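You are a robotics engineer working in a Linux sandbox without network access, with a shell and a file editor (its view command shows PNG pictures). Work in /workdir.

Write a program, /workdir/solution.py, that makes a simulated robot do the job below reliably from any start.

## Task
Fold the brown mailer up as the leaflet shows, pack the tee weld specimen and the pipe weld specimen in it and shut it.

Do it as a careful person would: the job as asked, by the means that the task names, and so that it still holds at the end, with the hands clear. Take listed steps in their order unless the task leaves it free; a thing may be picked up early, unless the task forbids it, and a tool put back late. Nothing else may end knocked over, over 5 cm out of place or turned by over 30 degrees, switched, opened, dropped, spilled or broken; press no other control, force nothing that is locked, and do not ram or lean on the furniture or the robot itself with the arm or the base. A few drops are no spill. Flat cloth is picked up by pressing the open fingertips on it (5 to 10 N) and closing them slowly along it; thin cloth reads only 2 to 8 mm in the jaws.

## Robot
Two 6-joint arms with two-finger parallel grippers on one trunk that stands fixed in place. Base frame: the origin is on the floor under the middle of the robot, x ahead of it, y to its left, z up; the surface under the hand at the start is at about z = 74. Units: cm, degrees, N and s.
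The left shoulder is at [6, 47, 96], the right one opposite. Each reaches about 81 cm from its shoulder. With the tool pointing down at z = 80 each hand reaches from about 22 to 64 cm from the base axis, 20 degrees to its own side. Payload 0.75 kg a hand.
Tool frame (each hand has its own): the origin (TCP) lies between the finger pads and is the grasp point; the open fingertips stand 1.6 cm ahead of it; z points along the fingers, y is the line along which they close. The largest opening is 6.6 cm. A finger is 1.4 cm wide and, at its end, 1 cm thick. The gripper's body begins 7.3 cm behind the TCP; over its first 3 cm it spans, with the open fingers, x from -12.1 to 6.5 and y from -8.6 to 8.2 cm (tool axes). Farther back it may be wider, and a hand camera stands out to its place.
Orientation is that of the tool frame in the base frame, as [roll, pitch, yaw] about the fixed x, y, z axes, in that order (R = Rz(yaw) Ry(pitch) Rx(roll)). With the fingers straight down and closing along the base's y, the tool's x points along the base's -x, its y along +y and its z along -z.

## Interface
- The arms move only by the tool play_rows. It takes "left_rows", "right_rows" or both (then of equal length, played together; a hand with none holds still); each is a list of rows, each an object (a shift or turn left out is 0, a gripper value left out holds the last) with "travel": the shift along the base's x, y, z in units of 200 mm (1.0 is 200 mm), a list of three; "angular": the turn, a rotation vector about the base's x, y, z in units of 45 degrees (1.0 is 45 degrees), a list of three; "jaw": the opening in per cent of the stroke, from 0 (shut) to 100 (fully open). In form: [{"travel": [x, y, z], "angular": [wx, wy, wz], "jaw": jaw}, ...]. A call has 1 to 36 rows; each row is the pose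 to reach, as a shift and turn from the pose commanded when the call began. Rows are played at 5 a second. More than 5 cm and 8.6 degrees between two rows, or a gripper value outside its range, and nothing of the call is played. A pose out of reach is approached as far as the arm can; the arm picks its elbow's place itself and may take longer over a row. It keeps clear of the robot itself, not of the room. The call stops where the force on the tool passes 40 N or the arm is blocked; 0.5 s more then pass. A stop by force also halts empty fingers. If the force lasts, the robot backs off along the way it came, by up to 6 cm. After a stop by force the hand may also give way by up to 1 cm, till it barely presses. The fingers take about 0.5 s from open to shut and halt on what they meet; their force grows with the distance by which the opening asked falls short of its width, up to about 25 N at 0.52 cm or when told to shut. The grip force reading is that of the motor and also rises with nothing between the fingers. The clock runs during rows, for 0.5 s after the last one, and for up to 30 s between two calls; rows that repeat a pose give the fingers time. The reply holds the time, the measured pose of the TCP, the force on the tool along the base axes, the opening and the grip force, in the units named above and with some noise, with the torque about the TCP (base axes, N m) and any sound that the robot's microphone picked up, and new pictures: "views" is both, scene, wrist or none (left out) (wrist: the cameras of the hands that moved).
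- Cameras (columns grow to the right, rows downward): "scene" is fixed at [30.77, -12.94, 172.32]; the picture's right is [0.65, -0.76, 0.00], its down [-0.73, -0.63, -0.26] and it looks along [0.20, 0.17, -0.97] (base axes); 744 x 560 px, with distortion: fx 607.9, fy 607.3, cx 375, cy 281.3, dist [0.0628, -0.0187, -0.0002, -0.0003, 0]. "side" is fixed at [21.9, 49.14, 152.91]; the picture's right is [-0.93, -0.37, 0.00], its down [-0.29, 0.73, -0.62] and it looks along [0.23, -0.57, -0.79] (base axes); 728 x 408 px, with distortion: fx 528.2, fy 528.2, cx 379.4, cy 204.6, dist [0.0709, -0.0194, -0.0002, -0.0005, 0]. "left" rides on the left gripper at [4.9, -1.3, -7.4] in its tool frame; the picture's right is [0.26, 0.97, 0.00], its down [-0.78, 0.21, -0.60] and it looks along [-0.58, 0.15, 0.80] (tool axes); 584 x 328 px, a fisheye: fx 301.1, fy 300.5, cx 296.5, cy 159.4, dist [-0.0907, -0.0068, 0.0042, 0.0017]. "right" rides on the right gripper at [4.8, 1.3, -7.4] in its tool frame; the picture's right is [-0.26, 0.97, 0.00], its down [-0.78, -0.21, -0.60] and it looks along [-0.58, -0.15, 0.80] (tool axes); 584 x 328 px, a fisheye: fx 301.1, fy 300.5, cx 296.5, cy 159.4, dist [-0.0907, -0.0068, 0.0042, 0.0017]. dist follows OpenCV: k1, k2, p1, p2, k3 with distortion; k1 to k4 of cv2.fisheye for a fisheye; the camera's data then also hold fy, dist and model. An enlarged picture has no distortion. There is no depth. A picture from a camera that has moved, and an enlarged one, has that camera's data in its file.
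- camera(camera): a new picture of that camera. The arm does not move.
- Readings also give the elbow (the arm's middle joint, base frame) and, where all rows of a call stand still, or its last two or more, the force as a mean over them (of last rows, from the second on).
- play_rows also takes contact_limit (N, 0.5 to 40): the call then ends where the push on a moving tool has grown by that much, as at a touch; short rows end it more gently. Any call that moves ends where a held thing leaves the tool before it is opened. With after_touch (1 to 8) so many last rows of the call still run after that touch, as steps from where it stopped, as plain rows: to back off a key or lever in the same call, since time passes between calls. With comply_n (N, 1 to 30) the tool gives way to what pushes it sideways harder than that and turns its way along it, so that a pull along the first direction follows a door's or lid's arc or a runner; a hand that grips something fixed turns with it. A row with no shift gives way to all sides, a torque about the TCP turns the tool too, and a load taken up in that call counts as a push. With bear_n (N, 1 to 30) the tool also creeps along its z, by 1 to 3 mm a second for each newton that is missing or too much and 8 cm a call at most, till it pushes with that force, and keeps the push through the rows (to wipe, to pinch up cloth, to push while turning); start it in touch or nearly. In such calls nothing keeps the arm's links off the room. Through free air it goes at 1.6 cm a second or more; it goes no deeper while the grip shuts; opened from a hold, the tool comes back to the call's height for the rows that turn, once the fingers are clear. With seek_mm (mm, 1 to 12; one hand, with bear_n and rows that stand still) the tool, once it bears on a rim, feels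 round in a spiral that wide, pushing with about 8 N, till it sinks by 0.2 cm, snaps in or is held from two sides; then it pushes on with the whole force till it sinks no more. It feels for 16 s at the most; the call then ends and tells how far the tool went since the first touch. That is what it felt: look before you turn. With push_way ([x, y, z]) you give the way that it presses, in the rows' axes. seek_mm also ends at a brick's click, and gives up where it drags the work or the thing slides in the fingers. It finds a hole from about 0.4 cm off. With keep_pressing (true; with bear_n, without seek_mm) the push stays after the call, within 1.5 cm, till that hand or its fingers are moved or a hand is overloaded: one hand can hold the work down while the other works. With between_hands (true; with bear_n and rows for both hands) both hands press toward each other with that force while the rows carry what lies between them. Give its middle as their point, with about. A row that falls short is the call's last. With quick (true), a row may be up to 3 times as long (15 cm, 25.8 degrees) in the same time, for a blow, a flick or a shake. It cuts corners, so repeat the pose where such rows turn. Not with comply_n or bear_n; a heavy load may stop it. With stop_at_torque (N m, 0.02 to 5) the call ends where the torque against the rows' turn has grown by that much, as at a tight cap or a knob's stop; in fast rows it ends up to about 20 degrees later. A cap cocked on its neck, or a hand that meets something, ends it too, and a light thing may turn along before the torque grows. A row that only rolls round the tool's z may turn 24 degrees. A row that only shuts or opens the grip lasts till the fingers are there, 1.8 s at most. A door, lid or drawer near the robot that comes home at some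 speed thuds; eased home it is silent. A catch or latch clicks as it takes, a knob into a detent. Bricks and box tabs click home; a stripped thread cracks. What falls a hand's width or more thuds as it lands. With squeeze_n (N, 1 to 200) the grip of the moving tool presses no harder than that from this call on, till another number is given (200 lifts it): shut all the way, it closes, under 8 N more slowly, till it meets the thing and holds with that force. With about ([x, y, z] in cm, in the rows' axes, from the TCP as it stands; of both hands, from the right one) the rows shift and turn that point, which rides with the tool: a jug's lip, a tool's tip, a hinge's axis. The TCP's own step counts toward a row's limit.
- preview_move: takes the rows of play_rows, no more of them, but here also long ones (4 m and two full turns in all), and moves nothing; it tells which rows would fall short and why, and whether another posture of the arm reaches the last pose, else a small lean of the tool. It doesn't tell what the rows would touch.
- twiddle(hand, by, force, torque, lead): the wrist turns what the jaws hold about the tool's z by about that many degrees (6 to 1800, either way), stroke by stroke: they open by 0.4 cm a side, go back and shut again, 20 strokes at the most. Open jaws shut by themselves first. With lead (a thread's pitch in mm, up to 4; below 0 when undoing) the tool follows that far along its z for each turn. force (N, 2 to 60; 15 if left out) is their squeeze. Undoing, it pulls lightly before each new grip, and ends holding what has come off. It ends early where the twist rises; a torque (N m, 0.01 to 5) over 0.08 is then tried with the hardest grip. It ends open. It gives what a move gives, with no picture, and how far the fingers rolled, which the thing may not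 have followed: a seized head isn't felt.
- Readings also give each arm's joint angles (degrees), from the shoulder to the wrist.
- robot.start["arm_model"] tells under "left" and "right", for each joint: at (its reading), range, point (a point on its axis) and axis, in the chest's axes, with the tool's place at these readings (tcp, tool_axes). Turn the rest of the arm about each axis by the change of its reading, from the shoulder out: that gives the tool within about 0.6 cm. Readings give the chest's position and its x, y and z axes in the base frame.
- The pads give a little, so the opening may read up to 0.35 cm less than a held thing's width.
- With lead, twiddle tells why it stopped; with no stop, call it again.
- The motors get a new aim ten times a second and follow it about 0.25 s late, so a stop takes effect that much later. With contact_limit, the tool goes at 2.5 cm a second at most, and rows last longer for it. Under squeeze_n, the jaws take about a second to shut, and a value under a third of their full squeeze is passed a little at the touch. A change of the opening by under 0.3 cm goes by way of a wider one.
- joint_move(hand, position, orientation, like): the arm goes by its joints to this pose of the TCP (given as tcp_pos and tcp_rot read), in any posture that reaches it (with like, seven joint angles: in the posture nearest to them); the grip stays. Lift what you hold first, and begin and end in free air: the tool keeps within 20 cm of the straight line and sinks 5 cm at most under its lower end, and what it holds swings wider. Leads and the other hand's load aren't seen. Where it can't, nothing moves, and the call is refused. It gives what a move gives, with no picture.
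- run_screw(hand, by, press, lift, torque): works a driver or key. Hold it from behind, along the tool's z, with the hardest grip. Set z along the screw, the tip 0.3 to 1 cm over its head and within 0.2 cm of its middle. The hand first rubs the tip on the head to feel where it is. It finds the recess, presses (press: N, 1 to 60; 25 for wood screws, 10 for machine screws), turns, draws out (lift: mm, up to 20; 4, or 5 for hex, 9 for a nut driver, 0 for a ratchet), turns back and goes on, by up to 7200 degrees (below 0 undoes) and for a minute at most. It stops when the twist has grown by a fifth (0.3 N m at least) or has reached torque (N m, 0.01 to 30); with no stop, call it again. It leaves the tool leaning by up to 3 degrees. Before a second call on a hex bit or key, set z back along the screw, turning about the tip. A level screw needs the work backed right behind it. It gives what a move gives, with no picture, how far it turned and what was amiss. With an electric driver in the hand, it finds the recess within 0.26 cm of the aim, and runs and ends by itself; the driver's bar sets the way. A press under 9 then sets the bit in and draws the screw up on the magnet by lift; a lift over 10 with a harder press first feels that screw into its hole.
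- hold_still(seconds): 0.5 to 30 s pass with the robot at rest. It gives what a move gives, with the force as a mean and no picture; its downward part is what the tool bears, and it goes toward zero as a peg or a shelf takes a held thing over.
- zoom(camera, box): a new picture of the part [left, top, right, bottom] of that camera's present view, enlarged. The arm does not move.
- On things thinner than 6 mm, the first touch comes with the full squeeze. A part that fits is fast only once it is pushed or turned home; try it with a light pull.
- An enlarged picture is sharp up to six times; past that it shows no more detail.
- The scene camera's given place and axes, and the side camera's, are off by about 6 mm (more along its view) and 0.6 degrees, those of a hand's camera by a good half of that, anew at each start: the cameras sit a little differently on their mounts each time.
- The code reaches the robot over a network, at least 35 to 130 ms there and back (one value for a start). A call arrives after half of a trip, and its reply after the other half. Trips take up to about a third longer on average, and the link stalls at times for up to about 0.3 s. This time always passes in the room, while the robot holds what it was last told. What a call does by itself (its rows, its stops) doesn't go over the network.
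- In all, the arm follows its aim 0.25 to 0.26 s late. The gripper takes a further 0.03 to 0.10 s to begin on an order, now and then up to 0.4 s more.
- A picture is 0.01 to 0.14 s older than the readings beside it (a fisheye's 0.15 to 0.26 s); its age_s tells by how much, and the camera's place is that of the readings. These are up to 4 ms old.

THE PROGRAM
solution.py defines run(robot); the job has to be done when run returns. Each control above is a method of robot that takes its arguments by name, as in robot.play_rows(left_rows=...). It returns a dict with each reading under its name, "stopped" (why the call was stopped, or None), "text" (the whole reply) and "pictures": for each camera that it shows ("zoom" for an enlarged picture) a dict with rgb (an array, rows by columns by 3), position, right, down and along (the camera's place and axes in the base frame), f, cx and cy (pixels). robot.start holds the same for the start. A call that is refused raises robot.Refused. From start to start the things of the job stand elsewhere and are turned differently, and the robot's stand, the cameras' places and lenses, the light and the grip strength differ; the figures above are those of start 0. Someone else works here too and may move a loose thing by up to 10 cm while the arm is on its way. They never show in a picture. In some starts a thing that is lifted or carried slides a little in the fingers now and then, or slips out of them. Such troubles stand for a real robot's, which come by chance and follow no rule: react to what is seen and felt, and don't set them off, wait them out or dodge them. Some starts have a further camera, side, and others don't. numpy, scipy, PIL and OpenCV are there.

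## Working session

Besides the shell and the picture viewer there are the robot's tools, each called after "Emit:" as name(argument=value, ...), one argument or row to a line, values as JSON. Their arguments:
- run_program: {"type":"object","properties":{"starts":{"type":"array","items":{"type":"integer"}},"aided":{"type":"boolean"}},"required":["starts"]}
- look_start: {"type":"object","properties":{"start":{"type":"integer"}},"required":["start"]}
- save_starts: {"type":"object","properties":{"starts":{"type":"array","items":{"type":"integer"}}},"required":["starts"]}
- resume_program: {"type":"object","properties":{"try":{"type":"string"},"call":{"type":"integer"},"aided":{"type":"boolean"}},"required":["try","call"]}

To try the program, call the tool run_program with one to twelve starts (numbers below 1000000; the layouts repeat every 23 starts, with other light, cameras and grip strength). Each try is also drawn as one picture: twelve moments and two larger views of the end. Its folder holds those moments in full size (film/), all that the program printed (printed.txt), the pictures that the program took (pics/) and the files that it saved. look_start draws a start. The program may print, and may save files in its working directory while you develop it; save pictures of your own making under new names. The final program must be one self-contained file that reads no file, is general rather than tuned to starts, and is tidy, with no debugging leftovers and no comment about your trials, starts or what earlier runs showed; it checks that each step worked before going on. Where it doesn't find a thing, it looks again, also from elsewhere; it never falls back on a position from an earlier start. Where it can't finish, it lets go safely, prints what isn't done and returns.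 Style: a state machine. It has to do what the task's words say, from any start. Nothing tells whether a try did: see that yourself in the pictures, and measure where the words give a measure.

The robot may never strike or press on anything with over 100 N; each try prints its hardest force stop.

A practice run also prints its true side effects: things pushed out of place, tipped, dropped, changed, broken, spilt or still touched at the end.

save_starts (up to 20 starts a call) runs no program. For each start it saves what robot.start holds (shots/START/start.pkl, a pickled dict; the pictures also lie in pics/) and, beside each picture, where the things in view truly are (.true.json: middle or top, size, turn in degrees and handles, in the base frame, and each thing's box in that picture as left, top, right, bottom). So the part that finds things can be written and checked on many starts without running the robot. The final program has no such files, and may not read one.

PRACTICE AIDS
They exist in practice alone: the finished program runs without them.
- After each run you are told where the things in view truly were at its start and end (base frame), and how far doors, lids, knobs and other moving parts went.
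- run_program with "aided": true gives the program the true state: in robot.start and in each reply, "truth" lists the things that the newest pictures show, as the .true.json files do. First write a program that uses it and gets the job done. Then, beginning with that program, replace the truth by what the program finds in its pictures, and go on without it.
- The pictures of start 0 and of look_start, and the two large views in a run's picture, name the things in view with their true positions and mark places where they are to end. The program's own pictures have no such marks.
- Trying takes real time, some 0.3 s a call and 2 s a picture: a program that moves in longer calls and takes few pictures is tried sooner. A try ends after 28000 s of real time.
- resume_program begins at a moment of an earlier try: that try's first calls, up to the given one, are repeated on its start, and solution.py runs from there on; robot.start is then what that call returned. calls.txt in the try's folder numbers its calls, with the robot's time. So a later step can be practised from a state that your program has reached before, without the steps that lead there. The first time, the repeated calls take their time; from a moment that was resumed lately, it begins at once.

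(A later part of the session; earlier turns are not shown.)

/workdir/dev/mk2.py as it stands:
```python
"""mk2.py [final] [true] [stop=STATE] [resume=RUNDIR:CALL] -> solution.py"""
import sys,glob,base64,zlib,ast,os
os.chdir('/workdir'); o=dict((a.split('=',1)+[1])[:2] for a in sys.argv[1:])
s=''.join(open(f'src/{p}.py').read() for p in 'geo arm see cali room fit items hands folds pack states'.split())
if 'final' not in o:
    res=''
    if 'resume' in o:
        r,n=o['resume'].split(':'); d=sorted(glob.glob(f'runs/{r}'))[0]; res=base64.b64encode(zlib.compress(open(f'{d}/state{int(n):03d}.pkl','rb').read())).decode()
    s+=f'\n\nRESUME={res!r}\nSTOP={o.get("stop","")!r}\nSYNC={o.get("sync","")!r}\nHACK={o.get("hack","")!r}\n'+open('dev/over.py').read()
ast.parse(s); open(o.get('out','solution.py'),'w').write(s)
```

Emit:
run_program(
  starts=[400,401,402,403,396],
  aided=true,
)

```text
start 400: the program ran to its end; ended at 1103 s after 489 calls; force stops 0; side effects: none; picture: runs/089_start400/film.png
truly, at the start (base frame, cm): brown mailer middle [32.7, -14.4, 74.1], turned -79.0 degrees; tee weld specimen middle [52.4, -40.0, 74.8], turned -166.0 degrees; brown mailer inside top [33.1, -14.3, 74.3], turned -79.0 degrees; pipe weld specimen middle [43.7, 13.5, 74.8], turned -90.0 degrees; brown mailer right inner wall middle [36.4, -32.8, 74.1], turned to -0.0 degrees (shut 90.0, open 0.0); brown mailer right wall top middle [35.8, -29.7, 74.1], turned to -0.0 degrees (shut 90.0, open 0.0); brown mailer left wall top middle [29.6, 0.9, 74.1], turned to -0.0 degrees (shut 90.0, open 0.0); brown mailer left inner wall middle [28.9, 4.0, 74.1], turned to -0.0 degrees (shut 90.0, open 0.0); brown mailer left outer wall middle [30.2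, -2.3, 74.1], turned to -0.0 degrees (shut 90.0, open 0.0); brown mailer right outer wall middle [35.1, -26.5, 74.1], turned to -0.0 degrees (shut 90.0, open 0.0); brown mailer left front ear middle [22.6, -5.0, 74.1], turned to -0.0 degrees (shut 90.0, open 0.0); brown mailer right back ear middle [42.7, -23.8, 74.1], turned to 0.0 degrees (shut 90.0, open 0.0); brown mailer left back ear middle [38.2, -1.8, 74.1], turned to 0.0 degrees (shut 90.0, open 0.0); brown mailer right lid wing middle [50.5, -21.3, 74.1], turned to 0.0 degrees (shut 90.0, open 0.0); brown mailer right front ear middle [27.1, -27.0, 74.1], turned to -0.0 degrees (shut 90.0, open 0.0); brown mailer left lid wing middle [46.4, -1.1, 74.1], turned to 0.0 degrees (shut 90.0, open 0.0)
truly, at the end (base frame, cm): brown mailer middle [36.4, 0.1, 74.1], turned -89.0 degrees; tee weld specimen middle [37.1, -3.2, 75.1], turned 91.0 degrees; brown mailer inside top [36.8, 0.1, 74.3], turned -89.0 degrees; pipe weld specimen middle [35.8, 3.7, 75.1], turned 106.0 degrees; brown mailer left wall top middle [36.2, 9.1, 80.1], turned to 82.6 degrees (shut 90.0, open 0.0); brown mailer right wall top middle [36.5, -8.9, 80.1], turned to 84.2 degrees (shut 90.0, open 0.0); brown mailer left front ear middle [33.3, 9.1, 77.0], turned to 89.4 degrees (shut 90.0, open 0.0); brown mailer left outer wall middle [36.2, 9.5, 77.1], turned to 89.6 degrees (shut 90.0, open 0.0); brown mailer left lid wing middle [36.4, 8.3, 77.7], turned to 89.2 degrees (shut 90.0, open 0.0); brown mailer left inner wall middle [36.2, 8.8, 77.3], turned to 96.6 degrees (shut 90.0, open 0.0); brown mailer right outer wall middle [36.5, -9.2, 77.1], turned to 89.6 degrees (shut 90.0, open 0.0); brown mailer right inner wall middle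 [36.5, -8.5, 77.3], turned to 95.1 degrees (shut 90.0, open 0.0); brown mailer left back ear middle [39.1, 9.2, 76.9], turned to 89.5 degrees (shut 90.0, open 0.0); brown mailer right lid wing middle [36.6, -7.9, 77.7], turned to 94.8 degrees (shut 90.0, open 0.0); brown mailer right back ear middle [39.4, -8.9, 76.9], turned to 89.5 degrees (shut 90.0, open 0.0); brown mailer lid middle [36.4, 0.1, 79.8], turned to 91.3 degrees (shut 90.0, open 0.0)
truly, parts that move: brown mailer right inner wall turns from 90 (shut) to 0 (open) degrees: -0 at the start, -0 to 110.1 on the way, 95.1 at the end; brown mailer right wall top turns from 90 (shut) to 0 (open) degrees: -0 at the start, -0 to 99.3 on the way, 84.2 at the end; brown mailer left wall top turns from 90 (shut) to 0 (open) degrees: -0 at the start, -0.7 to 99.3 on the way, 82.6 at the end; brown mailer left inner wall turns from 90 (shut) to 0 (open) degrees: -0 at the start, -0 to 109.6 on the way, 96.6 at the end; brown mailer left outer wall turns from 90 (shut) to 0 (open) degrees: -0 at the start, -0.1 to 90.4 on the way, 89.6 at the end; brown mailer right outer wall turns from 90 (shut) to 0 (open) degrees: -0 at the start, -0.1 to 90.4 on the way, 89.6 at the end; brown mailer left front ear turns from 90 (shut) to 0 (open) degrees: -0 at the start, -50.4 to 149.4 on the way, 89.4 at the end; brown mailer right back ear turns from 90 (shut) to 0 (open) degrees: 0 at the start, -28 to 146.6 on the way, 89.5 at the end

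start 401: the program ran to its end; ended at 1086 s after 488 calls; force stops 0; side effects: none; picture: runs/089_start401/film.png
truly, at the start (base frame, cm): brown mailer middle [29.5, 7.2, 74.1], turned -91.0 degrees; tee weld specimen middle [39.0, -12.1, 74.8], turned 169.0 degrees; brown mailer inside top [29.9, 7.2, 74.3], turned -91.0 degrees; pipe weld specimen middle [48.9, 44.9, 74.8], turned 128.0 degrees; brown mailer right back ear middle [37.1, -4.3, 74.1], turned to 0.0 degrees (shut 90.0, open 0.0); brown mailer right outer wall middle [29.2, -5.1, 74.1], turned to -0.0 degrees (shut 90.0, open 0.0); brown mailer right wall top middle [29.1, -8.4, 74.1], turned to -0.0 degrees (shut 90.0, open 0.0); brown mailer right inner wall middle [29.0, -11.6, 74.1], turned to -0.0 degrees (shut 90.0, open 0.0); brown mailer right lid wing middle [45.3, -3.6, 74.1], turned to 0.0 degrees (shut 90.0, open 0.0); brown mailer back wall middle [37.6, 7.0, 74.1], turned to -0.0 degrees (shut 90.0, open 0.0); brown mailer right front ear middle [21.2, -3.9, 74.1], turned to -0.0 degrees (shut 90.0, open 0.0); brown mailer lid middle [45.5, 6.8, 74.1], turned to -0.0 degrees (shut 90.0, open 0.0); brown mailer front wall middle [21.4, 7.4, 74.1], turned to 0.0 degrees (shut 90.0, open 0.0); brown mailer tuck flap middle [53.1, 6.6, 74.1], turned to -0.0 degrees (shut 90.0, open 0.0); brown mailer left inner wall middle [29.9, 25.9, 74.1], turned to -0.0 degrees (shut 90.0, open 0.0); brown mailer left back ear middle [37.7, 18.2, 74.1], turned to 0.0 degrees (shut 90.0, open 0.0)
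truly, at the end (base frame, cm): brown mailer middle [37.1, 0.8, 74.1], turned -87.0 degrees; tee weld specimen middle [38.0, -2.6, 75.1], turned 94.0 degrees; brown mailer inside top [37.5, 0.9, 74.3], turned -87.0 degrees; pipe weld specimen middle [36.2, 4.0, 75.1], turned 102.0 degrees; brown mailer left wall top middle [36.7, 9.9, 80.1], turned to 83.3 degrees (shut 90.0, open 0.0); brown mailer right wall top middle [37.6, -8.2, 80.1], turned to 82.6 degrees (shut 90.0, open 0.0); brown mailer left front ear middle [33.7, 9.7, 77.0], turned to 89.4 degrees (shut 90.0, open 0.0); brown mailer left outer wall middle [36.7, 10.2, 77.1], turned to 89.6 degrees (shut 90.0, open 0.0); brown mailer left inner wall middle [36.7, 9.5, 77.3], turned to 95.9 degrees (shut 90.0, open 0.0); brown mailer left lid wing middle [36.8, 8.9, 77.7], turned to 94.3 degrees (shut 90.0, open 0.0); brown mailer right front ear middle [34.7, -8.3, 77.0], turned to 89.4 degrees (shut 90.0, open 0.0); brown mailer right outer wall middle [37.6, -8.5, 77.1], turned to 89.6 degrees (shut 90.0, open 0.0); brown mailer left back ear middle [39.5, 10.0, 76.9], turned to 89.5 degrees (shut 90.0, open 0.0); brown mailer right lid wing middle [37.7, -7.4, 77.7], turned to 89.0 degrees (shut 90.0, open 0.0); brown mailer right inner wall middle [37.6, -7.8, 77.3], turned to 96.6 degrees (shut 90.0, open 0.0); brown mailer right back ear middle [40.5, -8.0, 76.9], turned to 89.5 degrees (shut 90.0, open 0.0)
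truly, parts that move: brown mailer right back ear turns from 90 (shut) to 0 (open) degrees: 0 at the start, -30.5 to 148.9 on the way, 89.5 at the end; brown mailer right outer wall turns from 90 (shut) to 0 (open) degrees: -0 at the start, -0.1 to 90.4 on the way, 89.6 at the end; brown mailer right wall top turns from 90 (shut) to 0 (open) degrees: -0 at the start, -0 to 99.3 on the way, 82.6 at the end; brown mailer right inner wall turns from 90 (shut) to 0 (open) degrees: -0 at the start, -0 to 110.7 on the way, 96.6 at the end; brown mailer right lid wing turns from 90 (shut) to 0 (open) degrees: 0 at the start, -15.9 to 150.6 on the way, 89 at the end; brown mailer back wall turns from 90 (shut) to 0 (open) degrees: -0 at the start, -0 to 148.8 on the way, 91.2 at the end; brown mailer right front ear turns from 90 (shut) to 0 (open) degrees: -0 at the start, -43.6 to 143.5 on the way, 89.4 at the end; brown mailer lid turns from 90 (shut) to 0 (open) degrees: -0 at the start, -0.6 to 91.5 on the way, 91.4 at the end

start 402: the program ran to its end; ended at 1247 s after 584 calls; force stops 0; side effects: none; picture: runs/089_start402/film.png
truly, at the start (base frame, cm): brown mailer middle [35.3, -15.4, 74.1], turned -72.0 degrees; tee weld specimen middle [48.9, -28.1, 74.8], turned 68.0 degrees; brown mailer inside top [35.7, -15.3, 74.3], turned -72.0 degrees; pipe weld specimen middle [54.2, 16.6, 74.8], turned -142.0 degrees; brown mailer right wall top middle [40.2, -30.2, 74.1], turned to -0.0 degrees (shut 90.0, open 0.0); brown mailer right inner wall middle [41.2, -33.3, 74.1], turned to -0.0 degrees (shut 90.0, open 0.0); brown mailer right outer wall middle [39.2, -27.1, 74.1], turned to -0.0 degrees (shut 90.0, open 0.0); brown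 mailer right front ear middle [31.3, -28.6, 74.1], turned to -0.0 degrees (shut 90.0, open 0.0); brown mailer right back ear middle [46.4, -23.6, 74.1], turned to 0.0 degrees (shut 90.0, open 0.0); brown mailer front wall middle [27.7, -17.9, 74.1], turned to 0.0 degrees (shut 90.0, open 0.0); brown mailer back wall middle [43.1, -12.9, 74.1], turned to -0.0 degrees (shut 90.0, open 0.0); brown mailer right lid wing middle [53.8, -20.2, 74.1], turned to 0.0 degrees (shut 90.0, open 0.0); brown mailer lid middle [50.6, -10.4, 74.1], turned to -0.0 degrees (shut 90.0, open 0.0); brown mailer left front ear middle [24.3, -7.2, 74.1], turned to -0.0 degrees (shut 90.0, open 0.0); brown mailer left outer wall middle [31.5, -3.7, 74.1], turned to -0.0 degrees (shut 90.0, open 0.0); brown mailer left back ear middle [39.4, -2.3, 74.1], turned to 0.0 degrees (shut 90.0, open 0.0)
truly, at the end (base frame, cm): brown mailer middle [36.5, 0.3, 74.1], turned -91.0 degrees; tee weld specimen middle [34.8, -3.0, 75.1], turned -91.0 degrees; brown mailer inside top [36.9, 0.3, 74.3], turned -91.0 degrees; pipe weld specimen middle [35.2, 3.7, 75.1], turned -156.0 degrees; brown mailer left wall top middle [36.7, 9.3, 80.1], turned to 82.1 degrees (shut 90.0, open 0.0); brown mailer right wall top middle [36.3, -8.8, 80.1], turned to 82.9 degrees (shut 90.0, open 0.0); brown mailer left front ear middle [33.8, 9.3, 77.0], turned to 89.4 degrees (shut 90.0, open 0.0); brown mailer left outer wall middle [36.7, 9.6, 77.1], turned to 89.6 degrees (shut 90.0, open 0.0); brown mailer left inner wall middle [36.7, 8.9, 77.3], turned to 97.1 degrees (shut 90.0, open 0.0); brown mailer left lid wing middle [36.8, 8.4, 77.7], turned to 91.5 degrees (shut 90.0, open 0.0); brown mailer right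 front ear middle [33.4, -8.7, 77.0], turned to 89.4 degrees (shut 90.0, open 0.0); brown mailer right outer wall middle [36.3, -9.1, 77.1], turned to 89.6 degrees (shut 90.0, open 0.0); brown mailer left back ear middle [39.5, 9.2, 76.9], turned to 89.5 degrees (shut 90.0, open 0.0); brown mailer right lid wing middle [36.4, -8.0, 77.7], turned to 89.0 degrees (shut 90.0, open 0.0); brown mailer right inner wall middle [36.3, -8.4, 77.3], turned to 96.3 degrees (shut 90.0, open 0.0); brown mailer right back ear middle [39.2, -8.8, 76.9], turned to 89.5 degrees (shut 90.0, open 0.0)
truly, parts that move: brown mailer right wall top turns from 90 (shut) to 0 (open) degrees: -0 at the start, -0 to 98.9 on the way, 82.9 at the end; brown mailer right inner wall turns from 90 (shut) to 0 (open) degrees: -0 at the start, -0 to 110.6 on the way, 96.3 at the end; brown mailer right outer wall turns from 90 (shut) to 0 (open) degrees: -0 at the start, -0.1 to 90.3 on the way, 89.6 at the end; brown mailer right front ear turns from 90 (shut) to 0 (open) degrees: -0 at the start, -49.9 to 155.8 on the way, 89.4 at the end; brown mailer right back ear turns from 90 (shut) to 0 (open) degrees: 0 at the start, -31.1 to 144.9 on the way, 89.5 at the end; brown mailer front wall turns from 90 (shut) to 0 (open) degrees: 0 at the start, 0 to 154 on the way, 89.2 at the end; brown mailer back wall turns from 90 (shut) to 0 (open) degrees: -0 at the start, -0 to 149 on the way, 91.2 at the end; brown mailer right lid wing turns from 90 (shut) to 0 (open) degrees: 0 at the start, -17.1 to 154.4 on the way, 89 at the end

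start 403: the program ran to its end; ended at 1193 s after 568 calls; force stops 0; side effects: none; picture: runs/089_start403/film.png
truly, at the start (base frame, cm): brown mailer middle [28.7, 0.8, 74.1], turned -61.0 degrees; tee weld specimen middle [51.5, -25.3, 74.8], turned -125.0 degrees; brown mailer inside top [29.0, 1.0, 74.3], turned -61.0 degrees; pipe weld specimen middle [52.1, 17.7, 74.8], turned 140.0 degrees; brown mailer right wall top middle [36.3, -12.8, 74.1], turned to -0.0 degrees (shut 90.0, open 0.0); brown mailer right outer wall middle [34.7, -10.0, 74.1], turned to -0.0 degrees (shut 90.0, open 0.0); brown mailer right front ear middle [27.2, -12.9, 74.1], turned to -0.0 degrees (shut 90.0, open 0.0); brown mailer right inner wall middle [37.8, -15.6, 74.1], turned to -0.0 degrees (shut 90.0, open 0.0); brown mailer right back ear middle [41.1, -5.2, 74.1], turned to 0.0 degrees (shut 90.0, open 0.0); brown mailer front wall middle [21.6, -3.1, 74.1], turned to 0.0 degrees (shut 90.0, open 0.0); brown mailer back wall middle [35.8, 4.7, 74.1], turned to -0.0 degrees (shut 90.0, open 0.0); brown mailer right lid wing middle [47.8, -0.4, 74.1], turned to 0.0 degrees (shut 90.0, open 0.0); brown mailer lid middle [42.7, 8.6, 74.1], turned to -0.0 degrees (shut 90.0, open 0.0); brown mailer left front ear middle [16.3, 6.7, 74.1], turned to -0.0 degrees (shut 90.0, open 0.0); brown mailer left outer wall middle [22.7, 11.5, 74.1], turned to -0.0 degrees (shut 90.0, open 0.0); brown mailer left back ear middle [30.2, 14.5, 74.1], turned to 0.0 degrees (shut 90.0, open 0.0)
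truly, at the end (base frame, cm): brown mailer middle [35.4, 1.0, 74.1], turned -89.0 degrees; tee weld specimen middle [36.0, -2.5, 75.1], turned 92.0 degrees; brown mailer inside top [35.8, 1.0, 74.3], turned -89.0 degrees; pipe weld specimen middle [34.0, 4.3, 75.1], turned 127.0 degrees; brown mailer left wall top middle [35.2, 10.0, 80.1], turned to 80.1 degrees (shut 90.0, open 0.0); brown mailer right wall top middle [35.6, -8.1, 80.1], turned to 85.6 degrees (shut 90.0, open 0.0); brown mailer left outer wall middle [35.2, 10.3, 77.1], turned to 89.6 degrees (shut 90.0, open 0.0); brown mailer left inner wall middle [35.2, 9.6, 77.3], turned to 99.1 degrees (shut 90.0, open 0.0); brown mailer left lid wing middle [35.4, 9.2, 77.7], turned to 89.0 degrees (shut 90.0, open 0.0); brown mailer right front ear middle [32.6, -8.1, 77.0], turned to 89.4 degrees (shut 90.0, open 0.0); brown mailer right outer wall middle [35.6, -8.4, 77.1], turned to 89.5 degrees (shut 90.0, open 0.0); brown mailer right inner wall middle [35.6, -7.7, 77.2], turned to 93.7 degrees (shut 90.0, open 0.0); brown mailer left back ear middle [38.1, 10.0, 76.9], turned to 89.5 degrees (shut 90.0, open 0.0); brown mailer right back ear middle [38.4, -8.0, 76.9], turned to 89.5 degrees (shut 90.0, open 0.0); brown mailer lid middle [35.4, 1.0, 79.8], turned to 91.6 degrees (shut 90.0, open 0.0); brown mailer front wall middle [30.2, 0.9, 77.1], turned to 89.4 degrees (shut 90.0, open 0.0)
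truly, parts that move: brown mailer right wall top turns from 90 (shut) to 0 (open) degrees: -0 at the start, -0 to 98 on the way, 85.6 at the end; brown mailer right outer wall turns from 90 (shut) to 0 (open) degrees: -0 at the start, -0.1 to 90.4 on the way, 89.5 at the end; brown mailer right front ear turns from 90 (shut) to 0 (open) degrees: -0 at the start, -41.9 to 148.2 on the way, 89.4 at the end; brown mailer right inner wall turns from 90 (shut) to 0 (open) degrees: -0 at the start, -0 to 101.2 on the way, 93.7 at the end; brown mailer right back ear turns from 90 (shut) to 0 (open) degrees: 0 at the start, -27.8 to 148.1 on the way, 89.5 at the end; brown mailer front wall turns from 90 (shut) to 0 (open) degrees: 0 at the start, 0 to 151.8 on the way, 89.4 at the end; brown mailer back wall turns from 90 (shut) to 0 (open) degrees: -0 at the start, -0 to 148.2 on the way, 91 at the end; brown mailer right lid wing turns from 90 (shut) to 0 (open) degrees: 0 at the start, -15 to 152.7 on the way, 89.9 at the end

start 396: the program ran to its end; ended at 210 s after 137 calls; force stops 0; side effects: none; picture: runs/089_start396/film.png
truly, at the start (base frame, cm): brown mailer middle [39.0, -1.8, 74.1], turned -52.0 degrees; tee weld specimen middle [63.0, -19.3, 74.8], turned -164.0 degrees; brown mailer inside top [39.3, -1.6, 74.3], turned -52.0 degrees; pipe weld specimen middle [54.4, 22.1, 74.8], turned 105.0 degrees; monitor power key middle [54.2, -69.4, 102.2], slid to -0.0 (shut 0.0, open 0.2); teaching monitor middle [37.7, -96.5, 121.9], turned to 0.0 degrees (shut -8.0, open 3.0); screen lift column middle [46.3, -99.7, 93.3], slid to -0.0 (shut -5.0, open 15.0)
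truly, at the end (base frame, cm): brown mailer middle [39.0, -1.8, 74.1], turned -52.0 degrees; tee weld specimen middle [63.0, -19.3, 74.8], turned -164.0 degrees; brown mailer inside top [39.3, -1.6, 74.3], turned -52.0 degrees; pipe weld specimen middle [54.4, 22.1, 74.8], turned 105.0 degrees; brown mailer right front ear middle [39.7, -15.6, 74.1], turned to -0.0 degrees (shut 90.0, open 0.0); brown mailer left inner wall middle [27.3, 12.9, 74.1], turned to -0.0 degrees (shut 90.0, open 0.0); brown mailer left lid wing middle [45.1, 16.3, 74.1], turned to 0.0 degrees (shut 90.0, open 0.0); brown mailer left back ear middle [38.2, 11.9, 74.1], turned to 0.0 degrees (shut 90.0, open 0.0); brown mailer left wall top middle [29.3, 10.4, 74.1], turned to -0.0 degrees (shut 90.0, open 0.0); brown mailer right inner wall middle [50.7, -16.5, 74.1], turned to -0.0 degrees (shut 90.0, open 0.0); brown mailer right wall top middle [48.7, -14.0, 74.1], turned to -0.0 degrees (shut 90.0, open 0.0); brown mailer left outer wall middle [31.3, 7.8, 74.1], turned to -0.0 degrees (shut 90.0, open 0.0); brown mailer front wall middle [32.7, -6.8, 74.1], turned to 0.0 degrees (shut 90.0, open 0.0); brown mailer right outer wall middle [46.6, -11.4, 74.1], turned to -0.0 degrees (shut 90.0, open 0.0)
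truly, parts that move: monitor power key slides from 0 (shut) to 2 (open) mm: -0 at the start, -0 to -0 on the way, -0 at the end; teaching monitor turns from -8 (shut) to 3 (open) degrees: 0 at the start, 0 to 0 on the way, 0 at the end; screen lift column slides from -50 (shut) to 150 (open) mm: -0 at the start, -0 to -0 on the way, -0 at the end; brown mailer left inner wall turns from 90 (shut) to 0 (open) degrees: -0 at the start, -0 to -0 on the way, -0 at the end; brown mailer left lid wing turns from 90 (shut) to 0 (open) degrees: 0 at the start, 0 to 0 on the way, 0 at the end; brown mailer left back ear turns from 90 (shut) to 0 (open) degrees: 0 at the start, 0 to 0 on the way, 0 at the end; brown mailer left wall top turns from 90 (shut) to 0 (open) degrees: -0 at the start, -0 to -0 on the way, -0 at the end; brown mailer left outer wall turns from 90 (shut) to 0 (open) degrees: -0 at the start, -0 to -0 on the way, -0 at the end
```

```bash
cd /workdir; for d in runs/089_start*; do echo "## $d"; grep -h '!!\|==\|grip \|  pick #\|CLOSE\|INSIDE\|>> pack\|>> making' $d/log.txt | cut -c1-190 | head -42; done
```

```text
## runs/089_start396
>> making room #75 t104
!! trouble: the tee specimen is out of reach @ ['clear', 'stow', 'pick', 'hover', 'grip_for', 'grip_for']
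!! not reached: making room
>> making room #85 t121
!! trouble: the tee specimen is out of reach @ ['clear', 'stow', 'pick', 'hover', 'grip_for', 'grip_for']
!! not reached: making room
>> making room #95 t139
!! trouble: the tee specimen is out of reach @ ['clear', 'stow', 'pick', 'hover', 'grip_for', 'grip_for']
!! not reached: making room
>> making room #105 t155
!! trouble: the tee specimen is out of reach @ ['clear', 'stow', 'pick', 'hover', 'grip_for', 'grip_for']
!! not reached: making room
>> making room #115 t172
!! trouble: the tee specimen is out of reach @ ['clear', 'stow', 'pick', 'hover', 'grip_for', 'grip_for']
!! not reached: making room
>> making room #125 t188
!! trouble: the tee specimen is out of reach @ ['clear', 'stow', 'pick', 'hover', 'grip_for', 'grip_for']
!! not reached: making room
== GAVE UP it did not work in 6 tries making room
## runs/089_start400
>> making room #77 t115
   grip pipe left tilt 16 width 4.2
CLOSE #80 pipe(44.4 13.8 0) m0.22 err(0.5 0.1 0)
CLOSE #83 pipe(44.5 13.8 0) m0.16 err(0.6 0.1 0)
  pick #89 t135 l[-25.4 16.8 0.3] e[-0.2 -0.1 -0.] g6.6 |
  pick #90 t137 l[-25.3 16.9 0.3] e[-0. 0. -0.1] g4.1 |
  pick #91 t139 l[-25.4 16.9 3.1] e[-0.1 0.1 -0.3] g4.1 | pipe(43.8 13.7 77.6 -91 1)
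>> packing the tee specimen #337 t744
   grip tee right tilt 16 width 0.8
CLOSE #340 tee(53.0 -40.0 195) m0.15 err(-0.2 -0.3 0)
CLOSE #343 tee(53.0 -40.0 195) m0.14 err(-0.2 -0.3 0)
  pick #346 t761 r[40.6 16.5 0.5] e[0.1 0.1 0.1] g6.5 |
  pick #347 t763 r[40.6 16.3 0.3] e[0.1 -0.1 -0.1] g0.7 | tee(52.7 -40.1 74.8 172 0)
  pick #348 t764 r[40.7 16.5 3.2] e[0.2 0.1 -0.2] g0.7 | tee(52.8 -40.2 77.7 172 0)
INSIDE #359 tee(38.8 -2.9 88) m0.24 err(0.1 0.0 -1)
>> packing the pipe specimen #364 t794
   grip pipe left tilt 16 width 4.2
CLOSE #367 pipe(49.9 20.4 0) m0.23 err(0.5 0.1 0)
CLOSE #370 pipe(49.8 20.5 0) m0.23 err(0.4 0.2 0)
  pick #374 t810 l[-20.7 11. 0.2] e[-0.2 -0.3 -0.2] g6.6 |
  pick #375 t812 l[-20.7 11.1 0.2] e[-0.2 -0.2 -0.2] g4.0 | pipe(49.4 20.4 74.8 -90 0)
  pick #376 t813 l[-20.5 11.2 3.3] e[-0. -0. -0.1] g4.0 | pipe(49.6 20.2 77.9 -90 1)
INSIDE #389 tee(38.6 -3.0 88) m0.20 err(0.0 -0.2 -1) pipe(37.7 3.6 0) m0.34 err(0.1 -0.2 0)
!! #470 stopped in row 8 (right hand): the held thing left the tool; the commanded pose is now the []
== DONE t1070 {'lid': 91.3, 'tuck': 88.3, 'front': 89.2, 'back': 91.2}
## runs/089_start401
>> making room #78 t112
   grip tee right tilt 16 width 0.8
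CLOSE #81 tee(38.6 -12.4 170) m0.15 err(-0.1 -0.0 1)
CLOSE #84 tee(38.6 -12.4 170) m0.12 err(-0.1 -0.0 1)
  pick #87 t125 r[19.9 9.5 0.4] e[0.1 -0.1 0.] g6.6 |
  pick #88 t127 r[19.9 9.6 0.3] e[0.1 -0. -0.1] g0.7 | tee(38.5 -12.3 74.8 -167 0)
  pick #89 t128 r[20. 9.6 3.2] e[0.1 -0.1 -0.2] g0.7 | tee(38.5 -12.4 77.6 -168 0)
!! not reached: raising a wing
>> packing the tee specimen #343 t744
   grip tee right tilt 16 width 0.8
CLOSE #346 tee(49.5 -22.1 192) m0.15 err(-0.0 0.0 -0)
   grip tee right tilt 16 width 0.8
CLOSE #350 tee(49.5 -22.2 192) m0.12 err(-0.0 -0.1 -0)
CLOSE #353 tee(49.5 -22.2 192) m0.11 err(-0.0 -0.1 -0)
  pick #359 t768 r[23.4 10.8 0.4] e[-0. -0.2 0.] g6.6 |
  pick #360 t771 r[23.3 10.6 0.2] e[-0.1 -0.4 -0.2] g0.7 | tee(49.9 -21.7 74.8 170 1)
  pick #361 t772 r[23.4 10.6 3.1] e[-0. -0.4 -0.3] g0.7 | tee(49.8 -21.7 77.7 171 1)
INSIDE #371 tee(39.0 -3.0 92) m0.19 err(0.0 0.2 1)
>> packing the pipe specimen #376 t799
   grip pipe left tilt 16 width 4.2
CLOSE #379 pipe(49.0 45.0 0) m0.21 err(0.1 0.4 0)
CLOSE #382 pipe(49.1 44.9 0) m0.18 err(0.2 0.3 0)
  pick #385 t814 l[-44.4 12.9 0.6] e[0. 0.2 0.2] g6.4 |
  pick #386 t816 l[-44.3 12.9 0.5] e[0.1 0.2 0.1] g4.1 |
  pick #387 t817 l[-44.3 12.8 3.3] e[0. 0.1 -0.1] g4.1 | pipe(48.9 44.8 77.6 128 0)
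INSIDE #396 tee(39.0 -3.1 92) m0.21 err(0.1 0.1 1) pipe(37.3 3.3 0) m0.34 err(0.1 0.0 0)
== DONE t1052 {'lid': 91.4, 'tuck': 88.1, 'front': 89.3, 'back': 91.2}
## runs/089_start402
>> making room #75 t105
   grip tee right tilt 16 width 0.8
CLOSE #78 tee(48.5 -28.0 68) m0.15 err(-0.2 0.1 -0)
CLOSE #81 tee(48.5 -28.1 68) m0.09 err(-0.2 -0.0 -0)
  pick #86 t119 r[15.6 8.2 0.4] e[0. -0. 0.] g6.6 |
  pick #87 t121 r[15.7 8.1 0.2] e[0. -0.1 -0.2] g0.7 | tee(48.8 -28.6 74.9 45 2)
  pick #88 t122 r[15.6 8.1 3.2] e[-0. -0.1 -0.2] g0.7 | tee(48.8 -28.6 77.8 45 1)
!! not reached: making room
>> making room #92 t130
   grip pipe left tilt 16 width 4.2
CLOSE #95 pipe(54.4 16.8 0) m0.20 err(0.3 0.2 0)
CLOSE #98 err(9 9 9) none
   grip pipe left tilt 16 width 4.2
CLOSE #102 err(9 9 9) none
   grip pipe left tilt 16 width 4.2
CLOSE #106 err(9 9 9) none
!! trouble: the pipe specimen is not where it was seen @ ['clear', 'stow', 'pick']
!! not reached: making room
>> making room #117 t168
   grip pipe left tilt 16 width 4.2
CLOSE #120 pipe(61.2 22.4 0) m0.17 err(0.3 0.3 0)
CLOSE #123 pipe(61.2 22.4 0) m0.14 err(0.3 0.3 0)
  pick #127 t185 l[-28. 36.6 0.6] e[0. 0. 0.2] g6.6 |
  pick #128 t188 l[-28. 36.6 0.4] e[-0. -0. -0.] g4.0 |
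  pick #129 t189 l[-27.9 36.7 3.5] e[0.1 0.1 0.1] g4.0 | pipe(61.1 22.1 77.9 -141 0)
!! not reached: squaring the blank
!! not reached: raising a wing
!! not reached: folding the back wall
!! #417 stopped in row 2 (left hand): the held thing left the tool; the commanded pose is now the  []
>> packing the tee specimen #431 t899
   grip tee right tilt 16 width 0.8
CLOSE #434 tee(54.8 -30.3 45) m0.15 err(-0.1 -0.0 -1)
CLOSE #437 tee(54.7 -30.3 45) m0.15 err(-0.2 -0.0 -1)
  pick #442 t917 r[27.4 20.1 0.4] e[-0.1 -0.2 -0.] g6.6 |
  pick #443 t919 r[27.5 20. 0.2] e[-0.1 -0.2 -0.2] g0.7 | tee(54.7 -30.7 74.8 23 1)
  pick #444 t920 r[27.4 20.1 3.2] e[-0.2 -0.1 -0.2] g0.7 | tee(54.9 -30.6 77.8 23 1)
INSIDE #455 tee(35.0 -3.5 265) m0.20 err(-0.1 0.0 0)
>> packing the pipe specimen #460 t947
   grip pipe left tilt 16 width 4.2
CLOSE #463 pipe(53.9 26.9 0) m0.21 err(0.3 0.3 0)
CLOSE #466 pipe(54.0 26.9 0) m0.17 err(0.4 0.3 0)
  pick #469 t961 l[-28.7 14.8 0.5] e[0. -0.1 0.1] g6.6 |
## runs/089_start403
>> making room #75 t104
   grip pipe left tilt 16 width 4.2
CLOSE #78 pipe(53.4 17.4 0) m0.18 err(0.4 0.2 0)
CLOSE #81 pipe(53.4 17.4 0) m0.14 err(0.4 0.2 0)
  pick #85 t121 l[-3.5 29.1 0.2] e[-0.2 -0.1 -0.2] g6.6 |
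  pick #86 t124 l[-3.3 29.3 0.2] e[0.1 0.1 -0.2] g4.1 |
  pick #87 t125 l[-3.3 29.3 3.1] e[-0. 0. -0.2] g4.1 | pipe(52.0 17.9 77.8 141 0)
!! not reached: squaring the blank
!! not reached: raising a wing
!! #346 stopped in row 3 (right hand): the held thing left the tool; the commanded pose is now the []
!! not reached: locking the left side
>> packing the tee specimen #415 t854
   grip tee right tilt 16 width 0.8
CLOSE #418 tee(51.9 -26.0 235) m0.12 err(-0.1 -0.2 0)
CLOSE #421 tee(51.9 -26.0 235) m0.11 err(-0.1 -0.2 0)
  pick #427 t872 r[27.7 14.1 0.6] e[0.3 -0.2 0.2] g6.6 |
  pick #428 t874 r[27.7 13.9 0.1] e[0.3 -0.4 -0.2] g0.7 | tee(51.4 -25.5 74.8 -147 0)
  pick #429 t875 r[27.6 14.2 3.4] e[0.3 -0.1 -0.] g0.7 | tee(51.6 -25.4 78.0 -147 0)
INSIDE #440 tee(38.6 -2.5 90) m0.21 err(-0.0 0.1 -2)
>> packing the pipe specimen #445 t902
   grip pipe left tilt 16 width 4.2
CLOSE #448 pipe(52.0 24.9 0) m0.23 err(0.3 0.3 0)
CLOSE #451 pipe(52.0 24.9 0) m0.18 err(0.3 0.3 0)
  pick #455 t918 l[-23.9 15.2 0.5] e[-0.1 0. 0.1] g6.5 |
  pick #456 t920 l[-23.9 15.2 0.5] e[-0.1 0. 0.1] g4.1 | pipe(50.6 25.4 74.8 140 0)
  pick #457 t921 l[-24. 15.1 3.2] e[-0.1 -0. -0.2] g4.1 | pipe(50.6 25.5 77.6 140 0)
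INSIDE #467 tee(38.5 -2.6 92) m0.19 err(-0.1 -0.1 2) pipe(36.8 4.0 0) m0.32 err(-0.1 -0.2 0)
!! #549 stopped in row 8 (right hand): the held thing left the tool; the commanded pose is now the []
== DONE t1160 {'lid': 91.6, 'tuck': 87.9, 'front': 89.4, 'back': 91.0}
```

```bash
cd /workdir; python3 dev/mk2.py final; cp solution.py w/solution_090.py; cp -r src w/src_090; grep -n "product((" solution.py; grep -nci "truth\|open(\|pickle\|\.json" solution.py; python3 -m pyflakes solution.py 2>&1 | head; awk 'length>135' solution.py | wc -l
```

```text
1861:        for askew, arm in product((False, True), arms):
0
python3.13: No module named pyflakes
1
```

Emit:
run_program(
  starts=[1024,1025,1026,1027,1028,1029,1030,1031,1032,1033,1034,1035],
)

```text
start 1024: the program ran to its end; ended at 1054 s after 502 calls; force stops 0; side effects: none; picture: runs/090_start1024/film.png
truly, at the start (base frame, cm): brown mailer middle [28.7, 0.8, 74.1], turned -61.0 degrees; tee weld specimen middle [51.5, -25.3, 74.8], turned -125.0 degrees; brown mailer inside top [29.0, 1.0, 74.3], turned -61.0 degrees; pipe weld specimen middle [52.1, 17.8, 74.8], turned 140.0 degrees; brown mailer right wall top middle [36.3, -12.8, 74.1], turned to -0.0 degrees (shut 90.0, open 0.0); brown mailer right outer wall middle [34.7, -9.9, 74.1], turned to -0.0 degrees (shut 90.0, open 0.0); brown mailer right front ear middle [27.2, -12.9, 74.1], turned to -0.0 degrees (shut 90.0, open 0.0); brown mailer right inner wall middle [37.8, -15.6, 74.1], turned to -0.0 degrees (shut 90.0, open 0.0); brown mailer left back ear middle [30.2, 14.5, 74.1], turned to 0.0 degrees (shut 90.0, open 0.0); brown mailer left lid wing middle [37.7, 17.7, 74.1], turned to 0.0 degrees (shut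 90.0, open 0.0); brown mailer left outer wall middle [22.7, 11.5, 74.1], turned to -0.0 degrees (shut 90.0, open 0.0); brown mailer left wall top middle [21.1, 14.4, 74.1], turned to -0.0 degrees (shut 90.0, open 0.0); brown mailer right back ear middle [41.1, -5.1, 74.1], turned to 0.0 degrees (shut 90.0, open 0.0); brown mailer back wall middle [35.8, 4.8, 74.1], turned to -0.0 degrees (shut 90.0, open 0.0); brown mailer left inner wall middle [19.5, 17.2, 74.1], turned to -0.0 degrees (shut 90.0, open 0.0); brown mailer lid middle [42.7, 8.6, 74.1], turned to -0.0 degrees (shut 90.0, open 0.0)
truly, at the end (base frame, cm): brown mailer middle [35.6, 1.0, 74.1], turned -90.0 degrees; tee weld specimen middle [36.0, -2.4, 75.1], turned 90.0 degrees; brown mailer inside top [36.0, 1.0, 74.3], turned -90.0 degrees; pipe weld specimen middle [34.8, 4.2, 75.1], turned 158.0 degrees; brown mailer left wall top middle [35.5, 10.0, 80.1], turned to 83.0 degrees (shut 90.0, open 0.0); brown mailer right wall top middle [35.6, -8.0, 80.1], turned to 84.1 degrees (shut 90.0, open 0.0); brown mailer left front ear middle [32.6, 10.0, 77.0], turned to 89.4 degrees (shut 90.0, open 0.0); brown mailer left outer wall middle [35.5, 10.3, 77.1], turned to 89.6 degrees (shut 90.0, open 0.0); brown mailer left lid wing middle [35.6, 9.2, 77.7], turned to 90.6 degrees (shut 90.0, open 0.0); brown mailer left inner wall middle [35.5, 9.6, 77.3], turned to 96.2 degrees (shut 90.0, open 0.0); brown mailer right front ear middle [32.7, -8.1, 77.0], turned to 89.4 degrees (shut 90.0, open 0.0); brown mailer right outer wall middle [35.6, -8.4, 77.1], turned to 89.6 degrees (shut 90.0, open 0.0); brown mailer right lid wing middle [35.7, -7.3, 77.7], turned to 89.0 degrees (shut 90.0, open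 0.0); brown mailer right inner wall middle [35.6, -7.7, 77.3], turned to 95.2 degrees (shut 90.0, open 0.0); brown mailer left back ear middle [38.3, 10.0, 76.9], turned to 89.5 degrees (shut 90.0, open 0.0); brown mailer right back ear middle [38.5, -8.0, 76.9], turned to 89.5 degrees (shut 90.0, open 0.0)
truly, parts that move: brown mailer right wall top turns from 90 (shut) to 0 (open) degrees: -0 at the start, -0 to 99.3 on the way, 84.1 at the end; brown mailer right outer wall turns from 90 (shut) to 0 (open) degrees: -0 at the start, -0.1 to 90.4 on the way, 89.6 at the end; brown mailer right front ear turns from 90 (shut) to 0 (open) degrees: -0 at the start, -38.8 to 146.3 on the way, 89.4 at the end; brown mailer right inner wall turns from 90 (shut) to 0 (open) degrees: -0 at the start, -0 to 109.9 on the way, 95.2 at the end; brown mailer left back ear turns from 90 (shut) to 0 (open) degrees: 0 at the start, -27.9 to 145.8 on the way, 89.5 at the end; brown mailer left lid wing turns from 90 (shut) to 0 (open) degrees: 0 at the start, 0 to 154.3 on the way, 90.6 at the end; brown mailer left outer wall turns from 90 (shut) to 0 (open) degrees: -0 at the start, -0.1 to 90.4 on the way, 89.6 at the end; brown mailer left wall top turns from 90 (shut) to 0 (open) degrees: -0 at the start, -0.6 to 99.1 on the way, 83 at the end

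start 1025: the program ran to its end; ended at 1161 s after 582 calls; force stops 0; side effects: none; picture: runs/090_start1025/film.png
truly, at the start (base frame, cm): brown mailer middle [28.5, -14.4, 74.1], turned -96.0 degrees; tee weld specimen middle [36.3, -38.5, 74.8], turned -56.0 degrees; brown mailer inside top [28.9, -14.4, 74.3], turned -96.0 degrees; pipe weld specimen middle [54.8, 16.4, 74.8], turned 127.0 degrees; brown mailer left wall top middle [30.1, 1.1, 74.1], turned to -0.0 degrees (shut 90.0, open 0.0); brown mailer left back ear middle [37.6, -4.0, 74.1], turned to 0.0 degrees (shut 90.0, open 0.0); brown mailer left inner wall middle [30.4, 4.3, 74.1], turned to -0.0 degrees (shut 90.0, open 0.0); brown mailer left outer wall middle [29.7, -2.2, 74.1], turned to -0.0 degrees (shut 90.0, open 0.0); brown mailer left lid wing middle [45.5, -5.7, 74.1], turned to 0.0 degrees (shut 90.0, open 0.0); brown mailer left front ear middle [21.7, -2.4, 74.1], turned to -0.0 degrees (shut 90.0, open 0.0); brown mailer back wall middle [36.6, -15.2, 74.1], turned to -0.0 degrees (shut 90.0, open 0.0); brown mailer right inner wall middle [26.7, -33.1, 74.1], turned to -0.0 degrees (shut 90.0, open 0.0); brown mailer right back ear middle [35.3, -26.4, 74.1], turned to 0.0 degrees (shut 90.0, open 0.0); brown mailer right wall top middle [27.0, -29.9, 74.1], turned to -0.0 degrees (shut 90.0, open 0.0); brown mailer right outer wall middle [27.3, -26.6, 74.1], turned to -0.0 degrees (shut 90.0, open 0.0); brown mailer lid middle [44.5, -16.0, 74.1], turned to -0.0 degrees (shut 90.0, open 0.0)
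truly, at the end (base frame, cm): brown mailer middle [35.5, -0.4, 74.1], turned -91.0 degrees; tee weld specimen middle [35.9, -3.3, 76.4], turned 94.0 degrees; brown mailer inside top [35.9, -0.4, 74.3], turned -91.0 degrees; pipe weld specimen middle [51.7, 22.3, 74.8], turned 126.0 degrees; monitor power key middle [44.3, -74.4, 102.2], slid to -0.0 (shut 0.0, open 0.2)
truly, parts that move: brown mailer left wall top turns from 90 (shut) to 0 (open) degrees: -0 at the start, -0.9 to 97.6 on the way, 82 at the end; brown mailer left back ear turns from 90 (shut) to 0 (open) degrees: 0 at the start, -23.9 to 144.9 on the way, 89.4 at the end; brown mailer left inner wall turns from 90 (shut) to 0 (open) degrees: -0 at the start, -0 to 109.4 on the way, 97.2 at the end; brown mailer left outer wall turns from 90 (shut) to 0 (open) degrees: -0 at the start, -0.1 to 90.4 on the way, 89.5 at the end; brown mailer left lid wing turns from 90 (shut) to 0 (open) degrees: 0 at the start, 0 to 1 on the way, 0.7 at the end; brown mailer left front ear turns from 90 (shut) to 0 (open) degrees: -0 at the start, -27.8 to 152.4 on the way, 89.4 at the end; brown mailer back wall turns from 90 (shut) to 0 (open) degrees: -0 at the start, -0 to 146.5 on the way, 85.9 at the end; brown mailer right inner wall turns from 90 (shut) to 0 (open) degrees: -0 at the start, -0 to 109.5 on the way, 96.5 at the end
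Stopped: it did not work in 6 tries. Not done: packing the tee specimen, packing the pipe specimen, folding the right wing, folding the left wing, opening the lid, folding the tuck flap, shutting the lid.

start 1026: the program ran to its end; ended at 1081 s after 514 calls; force stops 0; side effects: none; picture: runs/090_start1026/film.png
truly, at the start (base frame, cm): brown mailer middle [36.5, -0.2, 74.1], turned -88.0 degrees; tee weld specimen middle [54.1, -17.2, 74.8], turned -37.0 degrees; brown mailer inside top [36.9, -0.2, 74.3], turned -88.0 degrees; pipe weld specimen middle [53.1, 17.1, 74.8], turned 166.0 degrees; brown mailer right wall top middle [37.1, -15.7, 74.1], turned to -0.0 degrees (shut 90.0, open 0.0); brown mailer right outer wall middle [37.0, -12.5, 74.1], turned to -0.0 degrees (shut 90.0, open 0.0); brown mailer right inner wall middle [37.3, -18.9, 74.1], turned to -0.0 degrees (shut 90.0, open 0.0); brown mailer right back ear middle [44.9, -11.1, 74.1], turned to 0.0 degrees (shut 90.0, open 0.0); brown mailer right front ear middle [29.0, -11.7, 74.1], turned to -0.0 degrees (shut 90.0, open 0.0); brown mailer left outer wall middle [36.0, 12.1, 74.1], turned to -0.0 degrees (shut 90.0, open 0.0); brown mailer left front ear middle [28.1, 10.8, 74.1], turned to -0.0 degrees (shut 90.0, open 0.0); brown mailer left wall top middle [35.9, 15.4, 74.1], turned to -0.0 degrees (shut 90.0, open 0.0); brown mailer left inner wall middle [35.8, 18.6, 74.1], turned to -0.0 degrees (shut 90.0, open 0.0); brown mailer right lid wing middle [53.0, -9.9, 74.1], turned to 0.0 degrees (shut 90.0, open 0.0); brown mailer back wall middle [44.6, 0.2, 74.1], turned to -0.0 degrees (shut 90.0, open 0.0); brown mailer left back ear middle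 [44.0, 11.4, 74.1], turned to 0.0 degrees (shut 90.0, open 0.0)
truly, at the end (base frame, cm): brown mailer middle [37.7, 1.8, 74.1], turned -88.0 degrees; tee weld specimen middle [36.4, -1.5, 75.1], turned -88.0 degrees; brown mailer inside top [38.1, 1.8, 74.3], turned -88.0 degrees; pipe weld specimen middle [36.3, 5.1, 75.1], turned 153.0 degrees; brown mailer left wall top middle [37.4, 10.8, 80.1], turned to 83.0 degrees (shut 90.0, open 0.0); brown mailer right wall top middle [38.0, -7.2, 80.1], turned to 83.7 degrees (shut 90.0, open 0.0); brown mailer left front ear middle [34.5, 10.7, 77.0], turned to 89.4 degrees (shut 90.0, open 0.0); brown mailer left outer wall middle [37.4, 11.1, 77.1], turned to 89.6 degrees (shut 90.0, open 0.0); brown mailer left inner wall middle [37.4, 10.4, 77.3], turned to 96.2 degrees (shut 90.0, open 0.0); brown mailer left lid wing middle [37.5, 10.0, 77.7], turned to 90.2 degrees (shut 90.0, open 0.0); brown mailer right front ear middle [35.0, -7.3, 77.0], turned to 89.4 degrees (shut 90.0, open 0.0); brown mailer right outer wall middle [38.0, -7.6, 77.1], turned to 89.6 degrees (shut 90.0, open 0.0); brown mailer left back ear middle [40.2, 10.9, 76.9], turned to 89.5 degrees (shut 90.0, open 0.0); brown mailer right inner wall middle [38.0, -6.9, 77.3], turned to 95.5 degrees (shut 90.0, open 0.0); brown mailer right lid wing middle [38.1, -6.4, 77.7], turned to 91.2 degrees (shut 90.0, open 0.0); brown mailer right back ear middle [40.8, -7.1, 76.9], turned to 89.5 degrees (shut 90.0, open 0.0)
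truly, parts that move: brown mailer right wall top turns from 90 (shut) to 0 (open) degrees: -0 at the start, -0 to 99 on the way, 83.7 at the end; brown mailer right outer wall turns from 90 (shut) to 0 (open) degrees: -0 at the start, -0.1 to 90.4 on the way, 89.6 at the end; brown mailer right inner wall turns from 90 (shut) to 0 (open) degrees: -0 at the start, -0 to 109.6 on the way, 95.5 at the end; brown mailer right back ear turns from 90 (shut) to 0 (open) degrees: 0 at the start, -27.8 to 147.3 on the way, 89.5 at the end; brown mailer right front ear turns from 90 (shut) to 0 (open) degrees: -0 at the start, -43.2 to 148.8 on the way, 89.4 at the end; brown mailer left outer wall turns from 90 (shut) to 0 (open) degrees: -0 at the start, -0.1 to 90.3 on the way, 89.6 at the end; brown mailer left front ear turns from 90 (shut) to 0 (open) degrees: -0 at the start, -43.2 to 151.9 on the way, 89.4 at the end; brown mailer left wall top turns from 90 (shut) to 0 (open) degrees: -0 at the start, -0.8 to 98.8 on the way, 83 at the end

start 1027: the program ran to its end; ended at 1040 s after 501 calls; force stops 0; side effects: none; picture: runs/090_start1027/film.png
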